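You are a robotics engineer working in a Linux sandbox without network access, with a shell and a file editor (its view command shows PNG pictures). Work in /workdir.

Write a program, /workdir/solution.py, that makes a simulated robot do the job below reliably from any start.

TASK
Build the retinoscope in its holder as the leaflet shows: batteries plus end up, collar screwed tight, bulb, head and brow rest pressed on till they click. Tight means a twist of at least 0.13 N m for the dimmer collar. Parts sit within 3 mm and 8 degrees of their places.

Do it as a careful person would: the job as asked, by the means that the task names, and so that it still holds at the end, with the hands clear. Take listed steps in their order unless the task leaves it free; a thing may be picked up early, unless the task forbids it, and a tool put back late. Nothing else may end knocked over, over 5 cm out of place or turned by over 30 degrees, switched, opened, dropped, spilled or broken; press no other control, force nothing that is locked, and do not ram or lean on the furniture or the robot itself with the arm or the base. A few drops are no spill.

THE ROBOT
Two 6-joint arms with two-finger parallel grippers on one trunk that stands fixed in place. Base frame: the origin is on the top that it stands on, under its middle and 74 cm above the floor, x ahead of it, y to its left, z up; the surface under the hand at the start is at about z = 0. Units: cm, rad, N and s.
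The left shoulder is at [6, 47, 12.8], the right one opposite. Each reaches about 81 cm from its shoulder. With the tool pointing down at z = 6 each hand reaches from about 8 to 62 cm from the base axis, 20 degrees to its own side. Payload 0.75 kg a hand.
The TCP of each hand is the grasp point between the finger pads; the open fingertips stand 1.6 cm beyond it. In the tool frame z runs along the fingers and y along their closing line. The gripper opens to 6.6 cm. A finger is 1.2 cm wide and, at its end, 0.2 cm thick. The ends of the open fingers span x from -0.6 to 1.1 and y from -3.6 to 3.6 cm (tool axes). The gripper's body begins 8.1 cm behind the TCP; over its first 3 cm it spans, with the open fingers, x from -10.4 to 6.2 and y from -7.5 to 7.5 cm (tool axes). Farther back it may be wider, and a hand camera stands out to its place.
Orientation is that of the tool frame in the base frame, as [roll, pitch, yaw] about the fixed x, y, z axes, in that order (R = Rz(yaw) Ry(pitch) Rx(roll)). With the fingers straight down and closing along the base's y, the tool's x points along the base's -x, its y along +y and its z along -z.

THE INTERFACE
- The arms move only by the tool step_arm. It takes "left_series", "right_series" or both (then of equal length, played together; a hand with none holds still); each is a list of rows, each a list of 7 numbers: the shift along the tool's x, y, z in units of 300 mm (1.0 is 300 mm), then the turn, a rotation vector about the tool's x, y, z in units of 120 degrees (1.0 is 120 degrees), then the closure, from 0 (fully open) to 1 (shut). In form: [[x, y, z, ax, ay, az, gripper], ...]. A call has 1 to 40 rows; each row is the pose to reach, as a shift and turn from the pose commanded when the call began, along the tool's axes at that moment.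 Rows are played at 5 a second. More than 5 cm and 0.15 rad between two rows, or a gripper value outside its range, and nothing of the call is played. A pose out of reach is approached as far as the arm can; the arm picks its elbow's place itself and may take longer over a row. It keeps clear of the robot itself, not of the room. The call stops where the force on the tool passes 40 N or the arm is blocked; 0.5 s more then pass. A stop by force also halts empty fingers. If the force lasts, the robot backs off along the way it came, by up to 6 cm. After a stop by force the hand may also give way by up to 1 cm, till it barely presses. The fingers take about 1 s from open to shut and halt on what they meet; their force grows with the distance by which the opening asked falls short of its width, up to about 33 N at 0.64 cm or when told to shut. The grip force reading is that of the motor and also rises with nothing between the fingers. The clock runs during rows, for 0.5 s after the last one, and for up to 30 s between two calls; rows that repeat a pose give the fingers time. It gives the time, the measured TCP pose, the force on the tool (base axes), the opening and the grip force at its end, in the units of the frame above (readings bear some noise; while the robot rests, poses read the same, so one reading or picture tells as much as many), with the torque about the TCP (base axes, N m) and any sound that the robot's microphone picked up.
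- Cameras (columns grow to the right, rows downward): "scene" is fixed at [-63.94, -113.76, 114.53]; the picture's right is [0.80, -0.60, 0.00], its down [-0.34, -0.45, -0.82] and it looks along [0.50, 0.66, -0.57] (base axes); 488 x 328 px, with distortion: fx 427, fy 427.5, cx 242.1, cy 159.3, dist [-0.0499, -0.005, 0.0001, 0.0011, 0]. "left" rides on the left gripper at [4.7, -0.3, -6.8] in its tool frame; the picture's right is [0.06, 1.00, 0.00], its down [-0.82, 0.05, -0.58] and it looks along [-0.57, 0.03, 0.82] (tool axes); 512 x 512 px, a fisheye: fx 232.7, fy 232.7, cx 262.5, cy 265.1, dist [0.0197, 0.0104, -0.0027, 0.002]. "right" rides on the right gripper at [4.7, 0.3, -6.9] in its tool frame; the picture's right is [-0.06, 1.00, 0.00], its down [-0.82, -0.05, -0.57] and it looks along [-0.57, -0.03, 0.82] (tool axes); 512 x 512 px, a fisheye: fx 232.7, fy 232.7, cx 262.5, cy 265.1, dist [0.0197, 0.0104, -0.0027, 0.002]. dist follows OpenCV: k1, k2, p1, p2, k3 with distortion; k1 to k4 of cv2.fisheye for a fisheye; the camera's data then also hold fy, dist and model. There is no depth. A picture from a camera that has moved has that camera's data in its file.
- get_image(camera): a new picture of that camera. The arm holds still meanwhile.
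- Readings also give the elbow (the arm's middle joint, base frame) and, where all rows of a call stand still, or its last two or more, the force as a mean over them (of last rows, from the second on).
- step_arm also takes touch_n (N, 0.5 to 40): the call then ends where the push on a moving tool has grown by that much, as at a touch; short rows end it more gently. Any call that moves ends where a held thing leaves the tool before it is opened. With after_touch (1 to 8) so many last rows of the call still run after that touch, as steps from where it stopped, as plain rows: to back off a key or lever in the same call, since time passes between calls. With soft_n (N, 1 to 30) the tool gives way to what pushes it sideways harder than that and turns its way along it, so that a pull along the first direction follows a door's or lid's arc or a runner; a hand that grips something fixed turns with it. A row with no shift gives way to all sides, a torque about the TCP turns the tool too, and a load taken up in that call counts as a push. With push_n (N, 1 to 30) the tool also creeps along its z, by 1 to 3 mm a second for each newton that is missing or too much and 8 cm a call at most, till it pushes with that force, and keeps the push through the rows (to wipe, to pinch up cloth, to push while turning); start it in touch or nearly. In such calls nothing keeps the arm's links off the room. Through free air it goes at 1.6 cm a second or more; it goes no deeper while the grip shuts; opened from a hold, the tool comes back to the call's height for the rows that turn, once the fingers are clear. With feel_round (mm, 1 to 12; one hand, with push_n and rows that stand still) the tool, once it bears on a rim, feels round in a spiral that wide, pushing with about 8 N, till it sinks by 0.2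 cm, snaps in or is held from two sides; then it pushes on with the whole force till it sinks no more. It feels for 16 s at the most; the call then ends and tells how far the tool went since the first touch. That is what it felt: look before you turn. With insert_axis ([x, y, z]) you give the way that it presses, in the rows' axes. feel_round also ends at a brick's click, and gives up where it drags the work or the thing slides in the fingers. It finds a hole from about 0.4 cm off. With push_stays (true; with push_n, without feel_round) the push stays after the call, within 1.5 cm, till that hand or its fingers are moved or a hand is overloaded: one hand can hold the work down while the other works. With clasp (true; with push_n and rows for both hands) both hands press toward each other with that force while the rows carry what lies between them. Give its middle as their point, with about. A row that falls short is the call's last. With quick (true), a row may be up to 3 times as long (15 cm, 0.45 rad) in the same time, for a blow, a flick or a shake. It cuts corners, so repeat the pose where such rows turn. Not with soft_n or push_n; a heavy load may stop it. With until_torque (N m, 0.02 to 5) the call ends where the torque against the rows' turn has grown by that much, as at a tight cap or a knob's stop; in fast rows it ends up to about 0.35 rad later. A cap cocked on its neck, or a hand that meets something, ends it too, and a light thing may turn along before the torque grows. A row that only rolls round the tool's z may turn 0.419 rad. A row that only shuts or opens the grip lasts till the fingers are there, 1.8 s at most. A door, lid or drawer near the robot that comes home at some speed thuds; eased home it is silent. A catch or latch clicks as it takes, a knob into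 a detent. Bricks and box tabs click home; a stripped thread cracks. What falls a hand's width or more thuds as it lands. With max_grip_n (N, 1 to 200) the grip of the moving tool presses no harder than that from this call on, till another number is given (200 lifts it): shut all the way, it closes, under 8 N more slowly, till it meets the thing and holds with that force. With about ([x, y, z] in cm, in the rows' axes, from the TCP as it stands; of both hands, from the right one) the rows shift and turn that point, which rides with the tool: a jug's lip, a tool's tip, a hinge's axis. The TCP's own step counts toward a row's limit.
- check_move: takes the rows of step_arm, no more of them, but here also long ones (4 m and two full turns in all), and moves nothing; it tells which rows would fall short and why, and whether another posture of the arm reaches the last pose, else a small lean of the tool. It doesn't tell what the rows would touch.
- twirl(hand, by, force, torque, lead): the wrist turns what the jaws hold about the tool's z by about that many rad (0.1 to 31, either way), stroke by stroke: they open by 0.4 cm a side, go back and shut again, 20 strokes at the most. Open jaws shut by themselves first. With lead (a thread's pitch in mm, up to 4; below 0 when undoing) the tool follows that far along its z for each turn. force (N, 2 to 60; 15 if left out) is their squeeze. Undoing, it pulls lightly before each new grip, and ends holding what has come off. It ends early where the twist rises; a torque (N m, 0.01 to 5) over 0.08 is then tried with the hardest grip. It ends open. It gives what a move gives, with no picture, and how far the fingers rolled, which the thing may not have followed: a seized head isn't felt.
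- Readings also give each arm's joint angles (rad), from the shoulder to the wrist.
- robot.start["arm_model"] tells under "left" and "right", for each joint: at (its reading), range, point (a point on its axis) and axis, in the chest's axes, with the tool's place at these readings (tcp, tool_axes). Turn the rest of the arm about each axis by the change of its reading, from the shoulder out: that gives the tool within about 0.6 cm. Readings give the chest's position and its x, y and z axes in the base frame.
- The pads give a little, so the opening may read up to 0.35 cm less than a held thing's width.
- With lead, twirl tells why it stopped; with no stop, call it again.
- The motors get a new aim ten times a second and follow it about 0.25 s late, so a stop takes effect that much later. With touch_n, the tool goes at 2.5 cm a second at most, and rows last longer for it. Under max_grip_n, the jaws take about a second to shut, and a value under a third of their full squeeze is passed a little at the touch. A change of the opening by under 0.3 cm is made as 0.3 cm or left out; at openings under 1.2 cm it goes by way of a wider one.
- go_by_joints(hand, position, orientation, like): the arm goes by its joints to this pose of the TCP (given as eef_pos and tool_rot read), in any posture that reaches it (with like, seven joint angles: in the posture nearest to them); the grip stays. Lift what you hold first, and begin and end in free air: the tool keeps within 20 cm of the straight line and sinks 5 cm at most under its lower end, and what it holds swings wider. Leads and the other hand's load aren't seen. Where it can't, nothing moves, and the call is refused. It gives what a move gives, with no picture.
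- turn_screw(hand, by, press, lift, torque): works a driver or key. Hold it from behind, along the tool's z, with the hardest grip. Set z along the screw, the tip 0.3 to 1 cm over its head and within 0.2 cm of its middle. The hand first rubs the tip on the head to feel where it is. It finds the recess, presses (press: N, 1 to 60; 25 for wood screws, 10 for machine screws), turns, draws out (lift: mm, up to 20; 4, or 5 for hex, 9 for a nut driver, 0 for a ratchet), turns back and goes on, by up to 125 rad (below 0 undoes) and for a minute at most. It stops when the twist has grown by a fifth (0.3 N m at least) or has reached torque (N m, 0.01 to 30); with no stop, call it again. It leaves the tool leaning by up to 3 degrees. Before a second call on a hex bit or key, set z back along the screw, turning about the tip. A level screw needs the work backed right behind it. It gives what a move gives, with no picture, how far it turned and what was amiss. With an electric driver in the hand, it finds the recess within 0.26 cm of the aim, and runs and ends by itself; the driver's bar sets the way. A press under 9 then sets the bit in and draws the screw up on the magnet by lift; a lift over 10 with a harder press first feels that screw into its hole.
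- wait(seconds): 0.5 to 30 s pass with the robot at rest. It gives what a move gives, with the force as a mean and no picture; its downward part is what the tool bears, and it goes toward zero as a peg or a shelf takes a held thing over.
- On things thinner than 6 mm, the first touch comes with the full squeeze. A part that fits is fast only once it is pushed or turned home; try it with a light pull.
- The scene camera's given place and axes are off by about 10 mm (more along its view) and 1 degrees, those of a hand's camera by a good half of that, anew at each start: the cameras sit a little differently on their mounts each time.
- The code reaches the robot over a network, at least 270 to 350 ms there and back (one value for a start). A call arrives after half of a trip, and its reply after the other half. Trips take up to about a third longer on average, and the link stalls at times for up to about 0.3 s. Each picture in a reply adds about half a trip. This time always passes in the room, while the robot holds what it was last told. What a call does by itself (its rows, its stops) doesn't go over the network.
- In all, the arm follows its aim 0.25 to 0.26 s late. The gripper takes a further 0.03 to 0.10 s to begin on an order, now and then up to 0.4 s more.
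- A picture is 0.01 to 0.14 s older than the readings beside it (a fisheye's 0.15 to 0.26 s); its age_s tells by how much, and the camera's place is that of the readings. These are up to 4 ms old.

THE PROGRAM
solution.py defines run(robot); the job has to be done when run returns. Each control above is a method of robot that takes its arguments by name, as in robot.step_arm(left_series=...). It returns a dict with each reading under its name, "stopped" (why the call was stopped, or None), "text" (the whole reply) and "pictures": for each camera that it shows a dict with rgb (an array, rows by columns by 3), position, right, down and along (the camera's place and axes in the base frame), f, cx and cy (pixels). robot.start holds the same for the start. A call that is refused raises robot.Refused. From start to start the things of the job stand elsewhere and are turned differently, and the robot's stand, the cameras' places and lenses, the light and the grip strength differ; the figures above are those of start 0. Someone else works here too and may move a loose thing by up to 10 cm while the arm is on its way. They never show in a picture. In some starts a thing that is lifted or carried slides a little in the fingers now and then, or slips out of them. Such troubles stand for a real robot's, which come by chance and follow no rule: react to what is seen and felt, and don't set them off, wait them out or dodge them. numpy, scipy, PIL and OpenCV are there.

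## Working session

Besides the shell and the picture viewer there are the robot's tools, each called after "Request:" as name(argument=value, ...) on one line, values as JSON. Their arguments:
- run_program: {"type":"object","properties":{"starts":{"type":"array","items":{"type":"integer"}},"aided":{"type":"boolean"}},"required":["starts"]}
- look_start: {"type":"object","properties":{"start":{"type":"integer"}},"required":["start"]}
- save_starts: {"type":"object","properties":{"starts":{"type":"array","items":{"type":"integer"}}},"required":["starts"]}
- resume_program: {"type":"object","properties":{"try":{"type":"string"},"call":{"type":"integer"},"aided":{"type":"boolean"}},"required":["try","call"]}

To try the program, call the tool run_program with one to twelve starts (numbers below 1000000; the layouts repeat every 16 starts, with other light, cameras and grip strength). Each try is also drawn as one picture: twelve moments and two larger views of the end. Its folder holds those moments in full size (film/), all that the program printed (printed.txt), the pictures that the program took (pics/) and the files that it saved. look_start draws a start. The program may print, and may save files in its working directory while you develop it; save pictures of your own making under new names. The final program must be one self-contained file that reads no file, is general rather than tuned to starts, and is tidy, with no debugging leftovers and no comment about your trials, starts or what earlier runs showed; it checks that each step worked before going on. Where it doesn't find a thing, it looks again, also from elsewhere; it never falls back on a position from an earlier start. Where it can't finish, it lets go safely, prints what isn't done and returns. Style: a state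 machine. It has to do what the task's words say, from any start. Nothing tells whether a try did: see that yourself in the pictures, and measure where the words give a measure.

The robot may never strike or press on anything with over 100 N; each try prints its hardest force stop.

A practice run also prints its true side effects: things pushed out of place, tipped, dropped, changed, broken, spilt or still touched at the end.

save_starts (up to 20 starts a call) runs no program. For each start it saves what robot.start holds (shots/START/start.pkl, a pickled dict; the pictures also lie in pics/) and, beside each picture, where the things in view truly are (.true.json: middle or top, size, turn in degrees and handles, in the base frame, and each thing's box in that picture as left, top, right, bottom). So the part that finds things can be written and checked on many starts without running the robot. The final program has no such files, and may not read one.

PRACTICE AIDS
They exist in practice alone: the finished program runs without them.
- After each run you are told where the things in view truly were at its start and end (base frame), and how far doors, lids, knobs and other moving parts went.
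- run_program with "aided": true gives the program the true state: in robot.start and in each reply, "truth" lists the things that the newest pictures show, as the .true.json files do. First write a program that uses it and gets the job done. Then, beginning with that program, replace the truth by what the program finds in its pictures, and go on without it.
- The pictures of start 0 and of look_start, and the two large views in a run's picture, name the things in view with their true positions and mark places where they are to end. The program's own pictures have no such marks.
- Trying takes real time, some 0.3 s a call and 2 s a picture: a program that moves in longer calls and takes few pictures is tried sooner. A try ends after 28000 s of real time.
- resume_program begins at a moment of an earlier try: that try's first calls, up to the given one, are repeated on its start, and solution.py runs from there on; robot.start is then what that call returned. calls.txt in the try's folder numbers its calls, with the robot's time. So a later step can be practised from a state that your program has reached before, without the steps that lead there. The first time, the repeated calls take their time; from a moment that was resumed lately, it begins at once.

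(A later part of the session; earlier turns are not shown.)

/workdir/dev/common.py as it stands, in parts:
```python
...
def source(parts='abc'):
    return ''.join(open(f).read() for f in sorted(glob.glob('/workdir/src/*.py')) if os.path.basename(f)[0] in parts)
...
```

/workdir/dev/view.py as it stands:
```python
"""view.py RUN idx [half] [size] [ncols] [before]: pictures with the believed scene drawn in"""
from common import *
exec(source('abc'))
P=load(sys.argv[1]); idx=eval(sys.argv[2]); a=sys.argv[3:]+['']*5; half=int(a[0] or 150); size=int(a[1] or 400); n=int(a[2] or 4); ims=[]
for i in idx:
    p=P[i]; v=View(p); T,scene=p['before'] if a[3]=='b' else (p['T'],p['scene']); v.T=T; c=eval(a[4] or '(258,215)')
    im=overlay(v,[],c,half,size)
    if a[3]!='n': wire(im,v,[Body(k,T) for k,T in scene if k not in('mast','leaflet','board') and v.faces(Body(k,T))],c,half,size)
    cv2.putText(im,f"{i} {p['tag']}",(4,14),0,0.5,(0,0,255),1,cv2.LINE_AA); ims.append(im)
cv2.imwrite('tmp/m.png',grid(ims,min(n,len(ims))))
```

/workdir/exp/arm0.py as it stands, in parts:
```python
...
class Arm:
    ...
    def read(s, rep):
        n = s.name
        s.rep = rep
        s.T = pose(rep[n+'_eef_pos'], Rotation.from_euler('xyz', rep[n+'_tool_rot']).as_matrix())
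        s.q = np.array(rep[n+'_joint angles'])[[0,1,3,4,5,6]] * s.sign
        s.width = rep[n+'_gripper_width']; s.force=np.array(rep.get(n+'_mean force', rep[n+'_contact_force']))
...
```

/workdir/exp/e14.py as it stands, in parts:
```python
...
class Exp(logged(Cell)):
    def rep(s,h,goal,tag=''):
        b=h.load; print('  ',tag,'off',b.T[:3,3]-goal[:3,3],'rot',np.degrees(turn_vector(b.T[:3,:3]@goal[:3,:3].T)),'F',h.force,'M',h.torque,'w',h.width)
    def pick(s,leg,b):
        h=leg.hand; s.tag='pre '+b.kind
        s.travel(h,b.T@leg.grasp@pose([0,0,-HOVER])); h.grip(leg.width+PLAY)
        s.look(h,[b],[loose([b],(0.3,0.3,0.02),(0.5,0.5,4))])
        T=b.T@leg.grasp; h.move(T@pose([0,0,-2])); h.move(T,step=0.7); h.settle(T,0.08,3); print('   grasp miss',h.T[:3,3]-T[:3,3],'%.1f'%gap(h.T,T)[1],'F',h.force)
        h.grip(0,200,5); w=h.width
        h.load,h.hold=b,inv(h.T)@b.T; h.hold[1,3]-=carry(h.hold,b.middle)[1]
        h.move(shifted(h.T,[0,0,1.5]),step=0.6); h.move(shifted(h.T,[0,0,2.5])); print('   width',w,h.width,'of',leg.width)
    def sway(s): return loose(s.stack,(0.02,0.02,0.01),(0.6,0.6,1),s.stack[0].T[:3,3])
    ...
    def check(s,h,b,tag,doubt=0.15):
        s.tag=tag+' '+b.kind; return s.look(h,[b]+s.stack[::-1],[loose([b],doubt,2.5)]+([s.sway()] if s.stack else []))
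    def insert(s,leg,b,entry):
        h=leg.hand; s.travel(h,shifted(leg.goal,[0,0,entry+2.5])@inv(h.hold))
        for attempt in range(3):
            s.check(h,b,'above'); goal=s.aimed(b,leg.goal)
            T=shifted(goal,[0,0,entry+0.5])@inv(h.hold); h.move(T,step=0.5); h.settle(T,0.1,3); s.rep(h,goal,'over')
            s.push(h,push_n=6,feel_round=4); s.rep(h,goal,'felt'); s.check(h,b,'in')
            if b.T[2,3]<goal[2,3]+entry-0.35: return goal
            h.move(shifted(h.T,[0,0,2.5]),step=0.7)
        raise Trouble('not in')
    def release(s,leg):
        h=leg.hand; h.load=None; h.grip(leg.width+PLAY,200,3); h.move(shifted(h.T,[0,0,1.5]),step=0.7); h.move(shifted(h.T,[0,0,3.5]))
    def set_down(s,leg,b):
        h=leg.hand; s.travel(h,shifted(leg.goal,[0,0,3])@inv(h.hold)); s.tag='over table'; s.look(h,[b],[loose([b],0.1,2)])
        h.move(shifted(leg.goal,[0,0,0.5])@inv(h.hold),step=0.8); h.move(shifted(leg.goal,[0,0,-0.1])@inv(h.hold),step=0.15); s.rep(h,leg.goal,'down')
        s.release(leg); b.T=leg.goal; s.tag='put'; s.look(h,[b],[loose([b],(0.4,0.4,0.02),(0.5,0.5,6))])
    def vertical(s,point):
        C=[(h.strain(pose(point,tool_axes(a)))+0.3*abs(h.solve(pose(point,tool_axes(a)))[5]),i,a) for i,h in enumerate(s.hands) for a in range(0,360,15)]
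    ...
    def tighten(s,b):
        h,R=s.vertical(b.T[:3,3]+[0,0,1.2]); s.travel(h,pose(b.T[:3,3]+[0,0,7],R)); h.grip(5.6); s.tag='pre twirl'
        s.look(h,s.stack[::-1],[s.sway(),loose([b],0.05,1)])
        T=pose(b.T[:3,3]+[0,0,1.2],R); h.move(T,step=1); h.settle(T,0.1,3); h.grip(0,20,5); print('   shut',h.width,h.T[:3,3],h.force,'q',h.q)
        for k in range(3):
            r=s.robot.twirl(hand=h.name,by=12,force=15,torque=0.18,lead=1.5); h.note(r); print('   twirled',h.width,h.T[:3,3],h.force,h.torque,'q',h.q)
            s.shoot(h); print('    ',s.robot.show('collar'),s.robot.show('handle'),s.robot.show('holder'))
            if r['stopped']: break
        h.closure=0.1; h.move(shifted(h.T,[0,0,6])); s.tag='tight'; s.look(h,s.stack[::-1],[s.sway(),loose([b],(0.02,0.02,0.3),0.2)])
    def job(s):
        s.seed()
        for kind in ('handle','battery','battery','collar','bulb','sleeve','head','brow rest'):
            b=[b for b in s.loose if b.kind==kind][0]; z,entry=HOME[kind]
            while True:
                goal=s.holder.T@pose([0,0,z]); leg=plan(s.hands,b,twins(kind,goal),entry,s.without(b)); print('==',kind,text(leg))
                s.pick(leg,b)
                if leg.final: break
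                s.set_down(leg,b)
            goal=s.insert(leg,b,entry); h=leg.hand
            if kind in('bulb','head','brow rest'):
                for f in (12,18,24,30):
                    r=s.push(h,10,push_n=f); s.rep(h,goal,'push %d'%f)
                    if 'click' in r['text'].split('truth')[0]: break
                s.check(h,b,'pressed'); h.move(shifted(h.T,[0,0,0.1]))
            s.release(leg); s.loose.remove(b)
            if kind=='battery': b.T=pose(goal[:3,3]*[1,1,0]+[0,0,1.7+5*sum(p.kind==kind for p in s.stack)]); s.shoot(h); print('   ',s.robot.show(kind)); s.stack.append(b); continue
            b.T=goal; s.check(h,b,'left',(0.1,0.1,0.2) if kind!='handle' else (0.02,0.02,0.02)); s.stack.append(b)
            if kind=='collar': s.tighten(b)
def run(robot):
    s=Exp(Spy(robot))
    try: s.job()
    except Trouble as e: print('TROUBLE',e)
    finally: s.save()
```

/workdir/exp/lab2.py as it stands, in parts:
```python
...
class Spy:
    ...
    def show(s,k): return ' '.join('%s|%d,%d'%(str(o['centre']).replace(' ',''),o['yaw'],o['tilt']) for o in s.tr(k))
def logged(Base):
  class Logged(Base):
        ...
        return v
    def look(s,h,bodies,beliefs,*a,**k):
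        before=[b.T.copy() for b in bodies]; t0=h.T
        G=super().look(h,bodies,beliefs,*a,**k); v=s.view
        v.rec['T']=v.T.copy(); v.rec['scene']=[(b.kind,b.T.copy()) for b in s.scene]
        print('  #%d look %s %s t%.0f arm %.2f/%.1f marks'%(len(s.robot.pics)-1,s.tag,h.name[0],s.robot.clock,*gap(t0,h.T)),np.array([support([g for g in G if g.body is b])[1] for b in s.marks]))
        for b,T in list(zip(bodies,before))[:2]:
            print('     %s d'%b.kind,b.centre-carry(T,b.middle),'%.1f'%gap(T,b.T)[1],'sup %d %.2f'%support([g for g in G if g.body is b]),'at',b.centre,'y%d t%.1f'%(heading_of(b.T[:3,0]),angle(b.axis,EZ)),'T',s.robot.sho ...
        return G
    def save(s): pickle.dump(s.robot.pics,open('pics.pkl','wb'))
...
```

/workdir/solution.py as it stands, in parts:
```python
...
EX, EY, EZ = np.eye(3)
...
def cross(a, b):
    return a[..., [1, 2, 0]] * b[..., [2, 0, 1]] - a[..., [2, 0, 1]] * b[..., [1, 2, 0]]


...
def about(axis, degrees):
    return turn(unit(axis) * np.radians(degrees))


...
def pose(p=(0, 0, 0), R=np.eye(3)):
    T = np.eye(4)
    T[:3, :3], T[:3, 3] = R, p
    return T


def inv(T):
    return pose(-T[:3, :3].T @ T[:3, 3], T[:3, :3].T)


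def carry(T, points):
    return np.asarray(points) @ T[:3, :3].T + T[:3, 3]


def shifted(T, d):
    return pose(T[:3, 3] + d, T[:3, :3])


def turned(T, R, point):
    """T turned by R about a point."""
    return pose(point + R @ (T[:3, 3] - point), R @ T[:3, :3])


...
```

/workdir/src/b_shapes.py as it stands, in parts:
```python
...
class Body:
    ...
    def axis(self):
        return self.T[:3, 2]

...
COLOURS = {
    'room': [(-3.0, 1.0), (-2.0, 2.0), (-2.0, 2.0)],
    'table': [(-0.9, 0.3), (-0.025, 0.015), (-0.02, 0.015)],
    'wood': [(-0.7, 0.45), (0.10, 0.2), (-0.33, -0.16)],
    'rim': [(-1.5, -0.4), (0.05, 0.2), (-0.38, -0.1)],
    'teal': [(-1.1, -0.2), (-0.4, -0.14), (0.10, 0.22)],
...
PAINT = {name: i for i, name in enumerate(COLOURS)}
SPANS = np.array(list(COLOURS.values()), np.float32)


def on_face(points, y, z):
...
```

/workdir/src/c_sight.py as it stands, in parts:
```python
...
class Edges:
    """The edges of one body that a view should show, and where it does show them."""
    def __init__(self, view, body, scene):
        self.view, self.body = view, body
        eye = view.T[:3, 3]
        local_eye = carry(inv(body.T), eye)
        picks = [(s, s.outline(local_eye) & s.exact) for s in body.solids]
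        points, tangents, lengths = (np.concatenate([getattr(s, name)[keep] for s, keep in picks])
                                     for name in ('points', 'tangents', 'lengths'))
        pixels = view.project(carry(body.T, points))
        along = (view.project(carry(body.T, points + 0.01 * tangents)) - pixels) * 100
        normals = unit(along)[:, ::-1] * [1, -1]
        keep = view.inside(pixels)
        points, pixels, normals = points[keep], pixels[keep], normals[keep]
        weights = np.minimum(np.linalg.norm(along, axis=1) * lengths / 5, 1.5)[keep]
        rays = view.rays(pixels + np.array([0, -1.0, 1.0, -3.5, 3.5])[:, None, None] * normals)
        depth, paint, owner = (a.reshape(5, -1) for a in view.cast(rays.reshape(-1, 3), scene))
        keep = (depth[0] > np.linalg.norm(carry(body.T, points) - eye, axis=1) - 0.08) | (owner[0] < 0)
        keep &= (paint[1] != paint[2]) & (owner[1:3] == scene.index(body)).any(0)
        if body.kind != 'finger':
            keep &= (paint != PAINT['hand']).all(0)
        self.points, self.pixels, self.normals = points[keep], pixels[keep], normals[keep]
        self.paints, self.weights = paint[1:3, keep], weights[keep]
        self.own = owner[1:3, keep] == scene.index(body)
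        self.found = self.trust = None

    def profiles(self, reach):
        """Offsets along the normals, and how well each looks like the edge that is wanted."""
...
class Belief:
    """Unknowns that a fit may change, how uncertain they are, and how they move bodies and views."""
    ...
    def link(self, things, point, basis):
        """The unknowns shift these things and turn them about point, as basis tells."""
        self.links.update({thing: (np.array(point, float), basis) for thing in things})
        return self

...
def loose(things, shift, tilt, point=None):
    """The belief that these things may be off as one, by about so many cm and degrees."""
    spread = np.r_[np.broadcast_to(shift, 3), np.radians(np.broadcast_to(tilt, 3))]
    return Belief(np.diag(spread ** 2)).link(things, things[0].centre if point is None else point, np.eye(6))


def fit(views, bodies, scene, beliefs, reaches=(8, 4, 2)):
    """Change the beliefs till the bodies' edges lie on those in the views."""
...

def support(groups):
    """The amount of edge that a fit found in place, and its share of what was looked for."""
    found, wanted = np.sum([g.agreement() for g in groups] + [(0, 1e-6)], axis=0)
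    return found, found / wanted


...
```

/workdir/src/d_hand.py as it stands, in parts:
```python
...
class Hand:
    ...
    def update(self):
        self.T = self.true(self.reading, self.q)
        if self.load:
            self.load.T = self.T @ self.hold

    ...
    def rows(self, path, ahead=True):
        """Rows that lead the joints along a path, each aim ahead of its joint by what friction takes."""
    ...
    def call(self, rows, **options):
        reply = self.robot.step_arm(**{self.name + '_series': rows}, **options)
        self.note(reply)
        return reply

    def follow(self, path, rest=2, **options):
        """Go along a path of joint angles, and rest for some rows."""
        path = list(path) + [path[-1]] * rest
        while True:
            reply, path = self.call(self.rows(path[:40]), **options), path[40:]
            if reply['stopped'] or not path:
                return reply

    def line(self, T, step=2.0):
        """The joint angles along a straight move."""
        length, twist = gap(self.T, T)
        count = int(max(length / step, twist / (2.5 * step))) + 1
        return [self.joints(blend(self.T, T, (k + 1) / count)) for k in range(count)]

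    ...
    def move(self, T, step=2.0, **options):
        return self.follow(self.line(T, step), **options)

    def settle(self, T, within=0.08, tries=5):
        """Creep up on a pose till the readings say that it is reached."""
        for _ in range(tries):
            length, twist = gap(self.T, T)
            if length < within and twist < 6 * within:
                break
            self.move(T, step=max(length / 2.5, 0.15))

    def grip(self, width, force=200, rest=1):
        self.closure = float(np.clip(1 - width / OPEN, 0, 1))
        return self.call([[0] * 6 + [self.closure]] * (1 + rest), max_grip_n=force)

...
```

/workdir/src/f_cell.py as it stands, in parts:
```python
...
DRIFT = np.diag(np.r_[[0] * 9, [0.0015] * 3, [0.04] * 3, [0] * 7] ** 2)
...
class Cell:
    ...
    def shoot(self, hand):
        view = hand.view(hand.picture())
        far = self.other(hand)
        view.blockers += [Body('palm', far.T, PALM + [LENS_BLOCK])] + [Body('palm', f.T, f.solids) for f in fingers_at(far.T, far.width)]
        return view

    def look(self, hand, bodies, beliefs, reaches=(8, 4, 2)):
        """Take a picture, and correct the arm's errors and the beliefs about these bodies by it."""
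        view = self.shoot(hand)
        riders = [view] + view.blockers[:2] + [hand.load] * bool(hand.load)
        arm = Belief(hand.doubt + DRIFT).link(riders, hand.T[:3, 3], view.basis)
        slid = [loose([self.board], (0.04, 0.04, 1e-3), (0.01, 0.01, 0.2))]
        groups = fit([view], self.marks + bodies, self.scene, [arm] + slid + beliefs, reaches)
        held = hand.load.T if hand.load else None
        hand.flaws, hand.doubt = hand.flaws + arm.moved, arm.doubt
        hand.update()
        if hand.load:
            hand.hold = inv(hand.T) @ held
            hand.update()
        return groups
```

Request:
run_program(starts=[2], aided=true)

```text
start 2: the program ran to its end; ended at 142 s after 50 calls; force stops 0; side effects: none; picture: runs/018_start2/film.png
truly, at the start (base frame, cm): handle holder middle [20.8, 8.4, 1.7], turned 75.0 degrees; retinoscope handle middle [19.8, -10.2, 6.2], turned -93.0 degrees; battery middle [7.7, -15.1, 3.3], turned 25.0 degrees; battery middle [13.3, -21.9, 3.3], turned -53.0 degrees; focusing sleeve middle [14.0, -12.2, 2.3], turned 133.0 degrees; dimmer collar middle [19.5, -16.2, 2.3], turned -93.0 degrees; retinoscope bulb middle [7.8, -9.6, 2.5], turned -93.0 degrees; retinoscope head middle [19.6, -24.4, 2.0], turned 108.0 degrees; brow rest middle [6.7, -23.5, 1.5], turned -1.0 degrees; orange t-shirt middle [30.2, 48.7, 2.8], its own corners (two of the hem, then the upper outer ends) [[23.9, 50.5, 0.2], [26.7, 41.8, 0.2], [29.8, 39.1, 0.1], [25.8, 56.9, 0.1]], the middle of its top edge [40.1, 46.6, 0.2], 20% lying open
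truly, at the end (base frame, cm): handle holder middle [20.8, 8.4, 1.7], turned 75.0 degrees; retinoscope handle middle [19.8, -10.2, 6.2], turned -93.0 degrees; battery middle [7.7, -15.1, 3.3], turned 25.0 degrees; battery middle [13.3, -21.9, 3.3], turned -53.0 degrees; focusing sleeve middle [14.0, -12.2, 2.3], turned 133.0 degrees; dimmer collar middle [19.5, -16.2, 2.3], turned -93.0 degrees; retinoscope bulb middle [7.8, -9.6, 2.5], turned -93.0 degrees; retinoscope head middle [19.6, -24.4, 2.0], turned 108.0 degrees; brow rest middle [6.7, -23.5, 1.5], turned -1.0 degrees; retinoscope board middle [13.5, -15.9, 1.4], turned -93.0 degrees; retinoscope leaflet middle [55.3, 1.8, 13.3], turned -90.0 degrees
.5  5.2 -0.1 -2.5 -0. ]
r rest at [ 0.02  0.11 -0.63] lag [-1.  -2.4 10.6  0.3 -4.3  3.1] est [-0.4 -1.5  4.1  0.  -2.3  0. ]
l A at [ 0.05 -0.09  0.49] lag [  0.6  -3.5  21.   -3.1 -13.7  -1.6] est [-1.3  6.5  7.8 -1.5 -3.5  0. ]
l A at [ 0.06 -0.08  0.3 ] lag [  0.6  -5.5  17.   -1.1 -10.7  -3.6] est [ 1.   4.7  8.  -1.7 -3.5  0. ]
l A at [ 0.06 -0.07  0.25] lag [  0.6  -5.5  15.   -1.1 -10.7  -3.6] est [-0.3  2.5  7.5 -0.9 -3.2  0. ]
l A at [ 0.07 -0.11  0.34] lag [  0.6  -5.5  19.   -1.1 -11.7  -3.6] est [-0.4  5.6  8.1 -1.8 -3.6  0. ]
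l A at [ 0.05 -0.09  0.24] lag [  0.6  -5.5  17.   -1.1 -10.7  -3.6] est [ 0.8  3.5  7.7 -0.7 -3.7 -0. ]
l B 0.1 0 at [ 0.05 -0.12  0.34] lag [  2.7  -5.3  19.4  -1.1 -11.1  -1.5] est [ 1.6  6.6  8.2 -0.6 -3.6  0. ]
l B 0.2 0 at [ 0.13 -0.13  0.23] lag [ 2.8 -6.2 15.7 -1.1 -9.5 -2.4] est [ 0.8  3.3  7.6 -0.8 -3.4  0. ]
l B 0.1 0 at [ 0.13 -0.13  0.23] lag [  0.7  -7.3  17.4  -1.1 -10.1  -4.5] est [-1.2  3.1  7.7 -0.6 -3.5 -0. ]
l B 0 0 at [ 0.07 -0.08  0.06] lag [ -1.4  -8.5  14.   -1.1 -10.7  -4.6] est [-1.8 -0.8  7.8 -0.5 -3.8 -0. ]
l B 0 0.1 at [ 0.06 -0.08  0.08] lag [ -0.8 -12.1  19.6  -1.1 -12.6  -4. ] est [ 0.6 -3.   6.9 -0.7 -3.6  0. ]
l B 0 0.2 at [ 0.03  0.07 -0.22] lag [ -0.1 -13.8  14.2  -1.1 -10.4  -3.3] est [ 1.7 -8.2  7.6 -1.8 -3.9  0. ]
l B 0 0 at [ 0.07 -0.09  0.17] lag [ -1.4  -6.5  15.   -1.1 -10.7  -4.6] est [ 1.1 -0.4  7.2 -0.7 -4.2 -0. ]
l C 0.1 at [ 0.07 -0.12  0.13] lag [  0.6  -6.6  17.6  -1.1 -12.1  -4.6] est [-3.3  4.2  8.8 -0.6 -3.6 -0. ]
l C 0.2 at [ 0.08 -0.1   0.1 ] lag [  0.6  -6.7  21.1  -1.1 -13.5  -4.6] est [-6.   5.3  7.1 -0.  -3.6 -0. ]
l C 0.3 at [ 0.08 -0.13 -0.05] lag [  0.6  -6.9  18.7  -1.1 -11.9  -4.6] est [-3.5 -0.3  6.9 -0.2 -3.7  0. ]
l C 0.4 at [ 0.07 -0.13 -0.17] lag [  0.6  -7.   19.2  -1.1 -11.3  -4.6] est [ 2.4  2.4  8.  -0.2 -3.8 -0. ]
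l C 0.5 at [ 0.06 -0.06 -0.44] lag [ 0.6 -7.1 13.6 -1.1 -9.7 -4.6] est [-3.7 -1.1  7.7 -0.5 -3.7  0. ]
l C 0.6 at [ 0.07 -0.08 -0.51] lag [  0.6  -7.1  14.1  -1.1 -10.1  -4.6] est [ 5.2 -2.   7.4 -0.2 -3.8  0. ]
l C 0.7 at [ 0.07 -0.09 -0.53] lag [  0.6  -7.2  17.5  -1.1 -11.4  -4.5] est [ 6.9  1.   6.4 -0.9 -3.6  0. ]
l C 0.8 at [ 0.06 -0.1  -0.61] lag [  0.6  -7.3  17.   -1.1 -10.8  -4.5] est [ 1.4  0.4  7.3 -0.5 -3.7 -0. ]
l rest at [ 0.06 -0.08 -0.65] lag [  0.6  -7.3  16.   -1.1 -10.8  -4.5] est [ 0.6  0.2  6.6 -0.1 -2.9 -0. ]
l rest at [ 0.06 -0.07 -0.73] lag [  0.6  -7.3  14.   -1.1 -10.8  -4.5] est [ 0.4  0.1  5.1 -0.2 -2.6  0. ]
```

```bash
cd /workdir; head -24 runs/018_start2/printed.txt | tr -s ' '
```

```text
r A at [-0.02 0.07 0.72] lag [-1. 4.7 14.9 0.5 -7.6 1.1] est [-0.3 7.5 6.1 0.5 -3. -0. ]
r A at [-0.02 0.05 0.57] lag [-1. 2.7 11.9 0.5 -5.6 1.1] est [-2.7 4.8 5.8 1.5 -2.9 -0. ]
r A at [-0.02 0.07 0.54] lag [-1. 2.7 9.9 0.5 -3.6 1.1] est [ 1.2 5.9 6.6 2. -2.7 0. ]
r A at [-0.02 0.07 0.53] lag [-1. 2.7 11.9 0.5 -3.6 1.1] est [-0.3 5.4 6.3 0.3 -2.8 -0. ]
r A at [-0.02 0.07 0.55] lag [-1. 2.7 13.9 0.5 -5.6 1.1] est [-0.9 4. 5.9 1.3 -3.1 -0. ]
r B 0.1 0 at [-0.01 0.14 0.65] lag [-3.1 1.6 15.4 1. -7.2 -0.1] est [-1.8 7.5 6. 2. -2.7 0. ]
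r B 0.2 0 at [0.07 0.08 0.55] lag [-3.2 2.6 10.9 1.5 -4.8 -0.3] est [ 0.2 4.8 5.8 0.6 -2.8 0. ]
r B 0.1 0 at [0.08 0.06 0.43] lag [-1.1 1.6 10.4 1. -3.2 1.9] est [ 0.6 2.6 5.9 0.6 -2.3 -0. ]
r B 0 0 at [0.07 0.11 0.55] lag [ 1. 0.7 14.9 0.5 -7.6 2.1] est [ 0.9 3.5 5.9 -0. -3.2 0. ]
r B 0 0.1 at [0.04 0.12 0.51] lag [ 1.5 2.5 9.1 0.4 -3.6 2.5] est [-0.9 4.8 6.1 1.6 -2.7 0. ]
r B 0 0.2 at [0.07 0.27 0.57] lag [ 0. 1.3 14.2 0.3 -5.5 3. ] est [ 1.1 5.9 6.3 -0.4 -3. -0. ]
r B 0 0 at [0.02 0.15 0.24] lag [-1. -4.3 14.9 0.5 -5.6 2.1] est [-0. -3.3 5.2 -0.6 -2.6 0. ]
r C 0.1 at [0.02 0.13 0.01] lag [-1. -4.4 10.3 0.5 -2. 2.2] est [-3.1 -2.4 6.3 0.8 -2.6 0. ]
r C 0.2 at [ 0.01 0.09 -0.08] lag [-1. -4.4 11.7 -1.5 -5.3 2.3] est [-1.7 -3. 6.6 -0.8 -2.8 0. ]
r C 0.3 at [ 0.01 0.11 -0.17] lag [-1. -4.4 11.1 -1.6 -5.7 2.5] est [-0.6 -3.8 5.6 -0.6 -3.1 0. ]
r C 0.4 at [ 0. 0.08 -0.3 ] lag [-1. -4.4 9.4 -1.6 -5. 2.6] est [-5.4 -2.4 4.1 0.8 -2.2 0. ]
r C 0.5 at [ 0. 0.11 -0.3 ] lag [-1. -4.4 12.8 -1.6 -6.4 2.7] est [ 2.8 1.8 4.1 -0.6 -2.7 0. ]
r C 0.6 at [ 0.01 0.15 -0.3 ] lag [-1. -4.4 14.1 -1.7 -6.7 2.9] est [ 2. 3. 5.2 0.5 -2.7 0. ]
r C 0.7 at [ 0.03 0.18 -0.38] lag [-1. -4.4 16.4 -1.7 -6. 3. ] est [ 4.6 -1.7 4.7 1. -3. 0. ]
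r C 0.8 at [ 0.03 0.14 -0.58] lag [-1. -4.4 12.6 -1.7 -4.3 3.1] est [-0.8 1.1 6.6 -0.3 -2.8 -0. ]
r rest at [ 0.02 0.12 -0.61] lag [-1. -4.4 10.6 -1.7 -4.3 3.1] est [ 1.2 -1.5 5.2 -0.1 -2.5 -0. ]
r rest at [ 0.02 0.11 -0.63] lag [-1. -2.4 10.6 0.3 -4.3 3.1] est [-0.4 -1.5 4.1 0. -2.3 0. ]
l A at [ 0.05 -0.09 0.49] lag [ 0.6 -3.5 21. -3.1 -13.7 -1.6] est [-1.3 6.5 7.8 -1.5 -3.5 0. ]
l A at [ 0.06 -0.08 0.3 ] lag [ 0.6 -5.5 17. -1.1 -10.7 -3.6] est [ 1. 4.7 8. -1.7 -3.5 0. ]
```

```bash
cd /workdir
python3 - <<'E'
p='src/d_hand.py'; s=open(p).read()
a=s.index("    def follow(self"); b=s.index("    def line(self")
s=s[:a]+'''    def follow(self, path, rest=2, ahead=True, **options):
        """Go along a path of joint angles, and rest for some rows."""
        path = list(path) + [path[-1]] * rest
        while True:
            reply, path = self.call(self.rows(path[:40], ahead), **options), path[40:]
            if reply['stopped'] or not path:
                return reply

'''+s[b:]
a=s.index("    def settle(self"); b=s.index("    def grip(self")
s=s[:a]+'''    def glide(self, T, step=0.25, **options):
        """Go on the way the hand was going, so that friction stays as it is and the move comes out exact."""
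        return self.move(T, step, ahead=False, **options)

    def approach(self, T, back, point, within=0.07):
        """Come to T against the direction back, till that point of the tool is on the line of approach."""
        for start in (1.9, 1.5, 1.5, 1.5):
            self.move(shifted(T, (start + 0.7) * back), 0.9, rest=0)
            for share in (start, 0.9, 0.4, 0):
                self.glide(shifted(T, share * back), 0.3, rest=1)
            if np.linalg.norm(cross(carry(self.T, point) - carry(T, point), back)) < within:
                break
            within += 0.015

'''+s[b:]
open(p,'w').write(s)

p='src/c_sight.py'; s=open(p).read()
s=s.replace('''        keep = (depth[0] > np.linalg.norm(carry(body.T, points) - eye, axis=1) - 0.08) | (owner[0] < 0)
        keep &= (paint[1] != paint[2]) & (owner[1:3] == scene.index(body)).any(0)
        if body.kind != 'finger':
            keep &= (paint != PAINT['hand']).all(0)
''','''        distance = np.linalg.norm(carry(body.T, points) - eye, axis=1)
        keep = (depth[0] > distance - 0.08) | (owner[0] < 0)
        keep &= (paint[1] != paint[2]) & (owner[1:3] == scene.index(body)).any(0)
        if body.kind != 'finger':
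            keep &= ((paint != PAINT['hand']) | (depth > distance + 0.5) & ~DARK[paint[1:3]].all(0)).all(0)
''')
s=s.replace('''def support(groups):''','''def promise(view, body, scene, reach=3):
    """How much of the body's outline the view shows near its place, less a share of what it does not show."""
    edges = Edges(view, body, scene + view.blockers)
    if not len(edges.points):
        return 0.0
    offsets, _, strength = edges.profiles(reach)
    return ((strength * np.exp(-0.5 * (offsets / reach) ** 2)).max(1) - 0.2) @ edges.weights


def support(groups):''')
open(p,'w').write(s)
p='src/b_shapes.py'; s=open(p).read()
s=s.replace("SPANS = np.array(list(COLOURS.values()), np.float32)\n","SPANS = np.array(list(COLOURS.values()), np.float32)\nDARK = SPANS[:, 0, 1] < -0.6\n")
open(p,'w').write(s)

p='src/f_cell.py'; s=open(p).read()
a=s.index("    def look(self")
s=s[:a]+'''    def look(self, hand, bodies=(), beliefs=(), reaches=(8, 4, 2)):
        """Take a picture, and correct the arm's errors, its load's place and the beliefs about the bodies by it."""
        view, load = self.shoot(hand), [hand.load] * bool(hand.load)
        beliefs = list(beliefs) + [self.find_load(view)] * bool(load) if load else list(beliefs)
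        arm = Belief(hand.doubt + DRIFT).link([view] + view.blockers[:2] + load, hand.T[:3, 3], view.basis)
        slid = loose([self.board], (0.04, 0.04, 1e-3), (0.01, 0.01, 0.2))
        groups = fit([view], load + list(bodies) + self.marks, self.scene, [arm, slid] + beliefs, reaches)
        held = hand.load.T if load else None
        hand.flaws, hand.doubt = hand.flaws + arm.moved, arm.doubt
        hand.update()
        if load:
            hand.hold = inv(hand.T) @ held
            hand.update()
        return groups

    def find_load(self, view):
        """Put the held part where the view shows it, should it have slid or turned between the pads."""
        hand = view.hand
        part, R, pads = hand.load, hand.T[:3, :3], carry(hand.T, [0.33, 0, 0.8])
        before, scene = part.T, self.scene

        def pinched(shift, tilt):
            spread = np.diag(np.r_[shift, 0.03, shift, np.radians([0.4, tilt, 0.5])] ** 2)
            return Belief(spread).link([part], pads, np.kron(np.eye(2), R))

        def settled(T, shift, tilt):
            part.T = T
            found, share = support(fit([view], [part], scene, [pinched(shift, tilt)], (6, 3, 2)))
            return found * share, share, part.T

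        first = settled(before, 0.15, 3)
        if first[1] < 0.42:
            along = part.axis * np.sign(-part.axis[2])
            slides = [d * way for way in (along, -EZ) for d in (0.3, 0.6, 0.9, 1.3, 1.7, 2.2)] + [0 * EZ, -0.35 * along, -0.7 * along]
            tries = []
            for T in [turned(shifted(before, d), about(R[:, 1], a), pads) for d in slides for a in (0, -7, 7, -15, 15, -25, 25, -38, 38)]:
                part.T = T
                tries.append((promise(view, part, scene, 5), T))
            best = max((settled(T, 0.25, 5) for _, T in sorted(tries, key=lambda t: -t[0])[:4]), key=lambda t: t[0])
            if best[0] > 1.3 * first[0]:
                part.T = best[2]
                return pinched(0.3, 5)
        part.T = before
        return pinched(0.12, 2.5)
'''
open(p,'w').write(s)

p='exp/lab2.py'; s=open(p).read()
s=s.replace('''    def look(s,h,bodies,beliefs,*a,**k):
        before=[b.T.copy() for b in bodies]; t0=h.T
        G=super().look(h,bodies,beliefs,*a,**k); v=s.view''','''    def look(s,h,bodies=(),*a,**k):
        shown=[h.load]*bool(h.load)+list(bodies); before=[b.T.copy() for b in shown]; t0=h.T
        G=super().look(h,bodies,*a,**k); v=s.view; bodies=shown''')
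open(p,'w').write(s)

p='exp/e14.py'; s=open(p).read()
s=s.replace("h.move(T@pose([0,0,-2])); h.move(T,step=0.7); h.settle(T,0.08,3); print(","h.approach(T@pose([0,0,-0.8]),-T[:3,2],[0,0,1.0],0.12); h.glide(T); print(")
s=s.replace("return s.look(h,[b]+s.stack[::-1],[loose([b],doubt,2.5)]+([s.sway()] if s.stack else []))","return s.look(h,[b]*(h.load is None)+s.stack[::-1],[loose([b],doubt,2.5)]*(h.load is None)+([s.sway()] if s.stack else []))")
s=s.replace("T=shifted(goal,[0,0,entry+0.5])@inv(h.hold); h.move(T,step=0.5); h.settle(T,0.1,3); s.rep(h,goal,'over')","T=shifted(goal,[0,0,entry+0.45])@inv(h.hold); h.approach(T,EZ,h.hold[:3,3]); s.rep(h,goal,'over')\n            h.glide(shifted(goal,[0,0,entry-0.45])@inv(h.hold),0.15); s.rep(h,goal,'down')")
s=s.replace("s.look(h,[b],[loose([b],0.1,2)])\n        h.move(shifted(leg.goal,[0,0,0.5])@inv(h.hold),step=0.8); h.move(shifted(leg.goal,[0,0,-0.1])@inv(h.hold),step=0.15)","s.look(h)\n        h.approach(shifted(leg.goal,[0,0,0.5])@inv(h.hold),EZ,h.hold[:3,3],0.3); h.glide(shifted(leg.goal,[0,0,-0.15])@inv(h.hold),step=0.15)")
s=s.replace("h.move(T,step=1); h.settle(T,0.1,3); h.grip(0,20,5)","h.approach(T,EZ,[0,0,0],0.1); h.grip(0,20,5)")
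s=s.replace("s.release(leg); s.loose.remove(b)\n","s.release(leg)\n")
s=s.replace("s.stack.append(b); continue","s.loose.remove(b); s.stack.append(b); continue").replace("(0.02,0.02,0.02)); s.stack.append(b)","(0.02,0.02,0.02)); s.loose.remove(b); s.stack.append(b)")
s=s.replace("if b.T[2,3]<goal[2,3]+entry-0.35: return goal","if b.T[2,3]<goal[2,3]+max(entry-1.0,entry*0.45): return goal")
s=s.replace("    finally: s.save()","    finally:\n        s.save(); print('\\n'*400+'.'*1500)")
open(p,'w').write(s)
E
sed -i "s/; print('\\\\n'\*400+'.'\*1500)/; print(' '*3000)/" exp/e14.py; tail -2 exp/e14.py
cat src/*.py exp/lab2.py exp/e14.py > solution.py
```

```text
    finally:
        s.save(); print(' '*3000)
```

Request:
run_program(starts=[3,4], aided=true)

```text
start 3: the program ran to its end; ended at 711 s after 274 calls; force stops 0; side effects: scope bulb is still touched; picture: runs/019_start3/film.png
truly, at the start (base frame, cm): handle holder middle [15.2, 1.3, 1.7], turned -160.0 degrees; retinoscope handle middle [18.5, -13.0, 6.2], turned -90.0 degrees; battery middle [5.6, -19.3, 3.3], turned 145.0 degrees; battery middle [12.6, -25.1, 3.3], turned -50.0 degrees; focusing sleeve middle [12.5, -19.1, 2.3], turned 90.0 degrees; dimmer collar middle [18.5, -19.0, 2.3], turned -90.0 degrees; retinoscope bulb middle [10.6, -15.7, 1.4], turned -134.0 degrees; retinoscope head middle [18.6, -25.0, 4.2], turned -90.0 degrees; brow rest middle [6.6, -24.6, 1.8], turned -90.0 degrees; retinoscope leaflet middle [54.1, -5.3, 13.3], turned -86.0 degrees; retinoscope board middle [12.5, -19.1, 1.4], turned -90.0 degrees
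truly, at the end (base frame, cm): handle holder middle [15.2, 1.3, 1.7], turned -160.0 degrees; retinoscope handle middle [15.1, 1.3, 6.6], turned 140.0 degrees; focusing sleeve middle [12.5, -19.1, 2.3], turned 90.0 degrees; dimmer collar middle [15.1, 1.3, 12.8], turned -14.0 degrees; retinoscope bulb middle [15.4, 1.0, 18.1], turned 28.0 degrees; retinoscope head middle [18.6, -25.1, 4.2], turned -90.0 degrees; brow rest middle [6.6, -24.7, 1.8], turned -90.0 degrees; orange t-shirt middle [30.2, 43.7, 2.8], its own corners (two of the hem, then the upper outer ends) [[23.9, 45.5, 0.2], [26.7, 36.8, 0.2], [29.8, 34.1, 0.1], [25.8, 51.9, 0.1]], the middle of its top edge [40.1, 41.6, 0.2], 20% lying open; retinoscope board middle [12.5, -19.1, 1.4], turned -90.0 degrees; retinoscope leaflet middle [54.1, -5.3, 13.3], turned -86.0 degrees

start 4: the program crashed; ended at 884 s after 298 calls; force stops 0; side effects: scope sleeve is still touched; scope collar is still touched; picture: runs/019_start4/film.png
truly, at the start (base frame, cm): handle holder middle [17.7, 6.6, 1.7], turned -44.0 degrees; retinoscope handle middle [20.2, -8.7, 6.2], turned -90.0 degrees; battery middle [0.5, -22.2, 1.3], turned -89.0 degrees; battery middle [14.8, -23.6, 3.3], turned 79.0 degrees; focusing sleeve middle [14.2, -8.7, 2.3], turned -90.0 degrees; dimmer collar middle [20.2, -14.7, 2.3], turned -90.0 degrees; retinoscope bulb middle [8.2, -8.7, 2.5], turned -90.0 degrees; retinoscope head middle [13.5, -15.9, 4.3], turned -180.0 degrees; brow rest middle [5.3, -15.0, 1.5], turned -114.0 degrees; orange t-shirt middle [30.2, 48.7, 2.8], its own corners (two of the hem, then the upper outer ends) [[23.9, 50.5, 0.2], [26.8, 41.8, 0.2], [29.8, 39.1, 0.1], [25.8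, 56.9, 0.1]], the middle of its top edge [40.2, 46.6, 0.2], 20% lying open; retinoscope board middle [14.2, -14.7, 1.4], turned -90.0 degrees
truly, at the end (base frame, cm): handle holder middle [17.7, 6.6, 1.7], turned -44.0 degrees; retinoscope handle middle [17.9, 7.0, 6.7], turned -164.0 degrees; focusing sleeve middle [18.3, 7.6, 14.2], turned 4.0 degrees; dimmer collar middle [18.1, 7.5, 12.8], turned -17.0 degrees; retinoscope bulb middle [18.2, 7.7, 14.8], turned -66.0 degrees; retinoscope head middle [13.0, -13.7, 2.4], turned -149.0 degrees; brow rest middle [5.3, -15.0, 1.5], turned -114.0 degrees; retinoscope board middle [14.2, -14.7, 1.4], turned -90.0 degrees; orange t-shirt middle [30.2, 48.7, 2.8], its own corners (two of the hem, then the upper outer ends) [[23.9, 50.5, 0.2], [26.8, 41.8, 0.2], [29.8, 39.1, 0.1], [25.8, 56.9, 0.1]], the middle of its top edge [40.2, 46.6, 0.2], 20% lying open; retinoscope leaflet middle [50.0, 4.9, 13.3], turned -69.0 degrees
                                                                                                                                                                                                                                                                                                                                                                                                                                                                                                                                                                                                                                                                                                                                                                                                                                                                                                                                                                                                                                                 
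Traceback (most recent call last):
  File "solution.py", line 1236, in run
    try: s.job()
         ~~~~~^^
  File "solution.py", line 1230, in job
    s.release(leg)
    ~~~~~~~~~^^^^^
  File "solution.py", line 1198, in release
    h=leg.hand; h.load=None; h.grip(leg.width+PLAY,200,3); h.move(shifted(h.T,[0,0,1.5]),step=0.7); h.move(shifted(h.T,[0,0,3.5]))
                                                           ~~~~~~^^^^^^^^^^^^^^^^^^^^^^^^^^^^^^^^^
  File "solution.py", line 724, in move
    return self.follow(self.line(T, step), **options)
           ~~~~~~~~~~~^^^^^^^^^^^^^^^^^^^^^^^^^^^^^^^
  File "solution.py", line 705, in follow
    reply, path = self.call(self.rows(path[:40], ahead), **options), path[40:]
                  ~~~~~~~~~^^^^^^^^^^^^^^^^^^^^^^^^^^^^^^^^^^^^^^^^
  File "solution.py", line 697, in call
    reply = self.robot.step_arm(**{self.name + '_series': rows}, **options)
  File "solution.py", line 1116, in f
    r=getattr(s.r,n)(**k); s.tell(r); s.clock=r.get('clock',s.clock)
Refused: row 1 steps farther than a row can; nothing moved
```

```bash
cd /workdir; wc src/*.py exp/lab2.py exp/e14.py dev/*.py
```

```text
   85   271  2010 src/a_head.py
  212  1291 10769 src/b_shapes.py
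  268  1689 13511 src/c_sight.py
  188  1220  9276 src/d_hand.py
  213  1506 11682 src/e_plan.py
  133   827  6696 src/f_cell.py
   66   343  4718 exp/lab2.py
   74   244  5158 exp/e14.py
   34   181  2091 dev/cal.py
   29   111  1647 dev/common.py
   15    42   780 dev/crop.py
    8    32   423 dev/lay.py
    6    24   296 dev/layouts.py
   62   254  4191 dev/shape.py
   13    37   701 dev/show.py
   19    67   808 dev/t1.py
   11    31   584 dev/t10.py
   13    40   585 dev/t2.py
   33   115  1813 dev/t3.py
   42   176  2930 dev/t4.py
   10    28   571 dev/t5.py
   21    65  1022 dev/t6.py
   31   102  1689 dev/t7.py
   34   146  1986 dev/t8.py
    7    21   410 dev/t9.py
   33   103  1614 dev/tc.py
   15    92  1269 dev/tp.py
   10    65   712 dev/view.py
 1685  9123 89942 total
```

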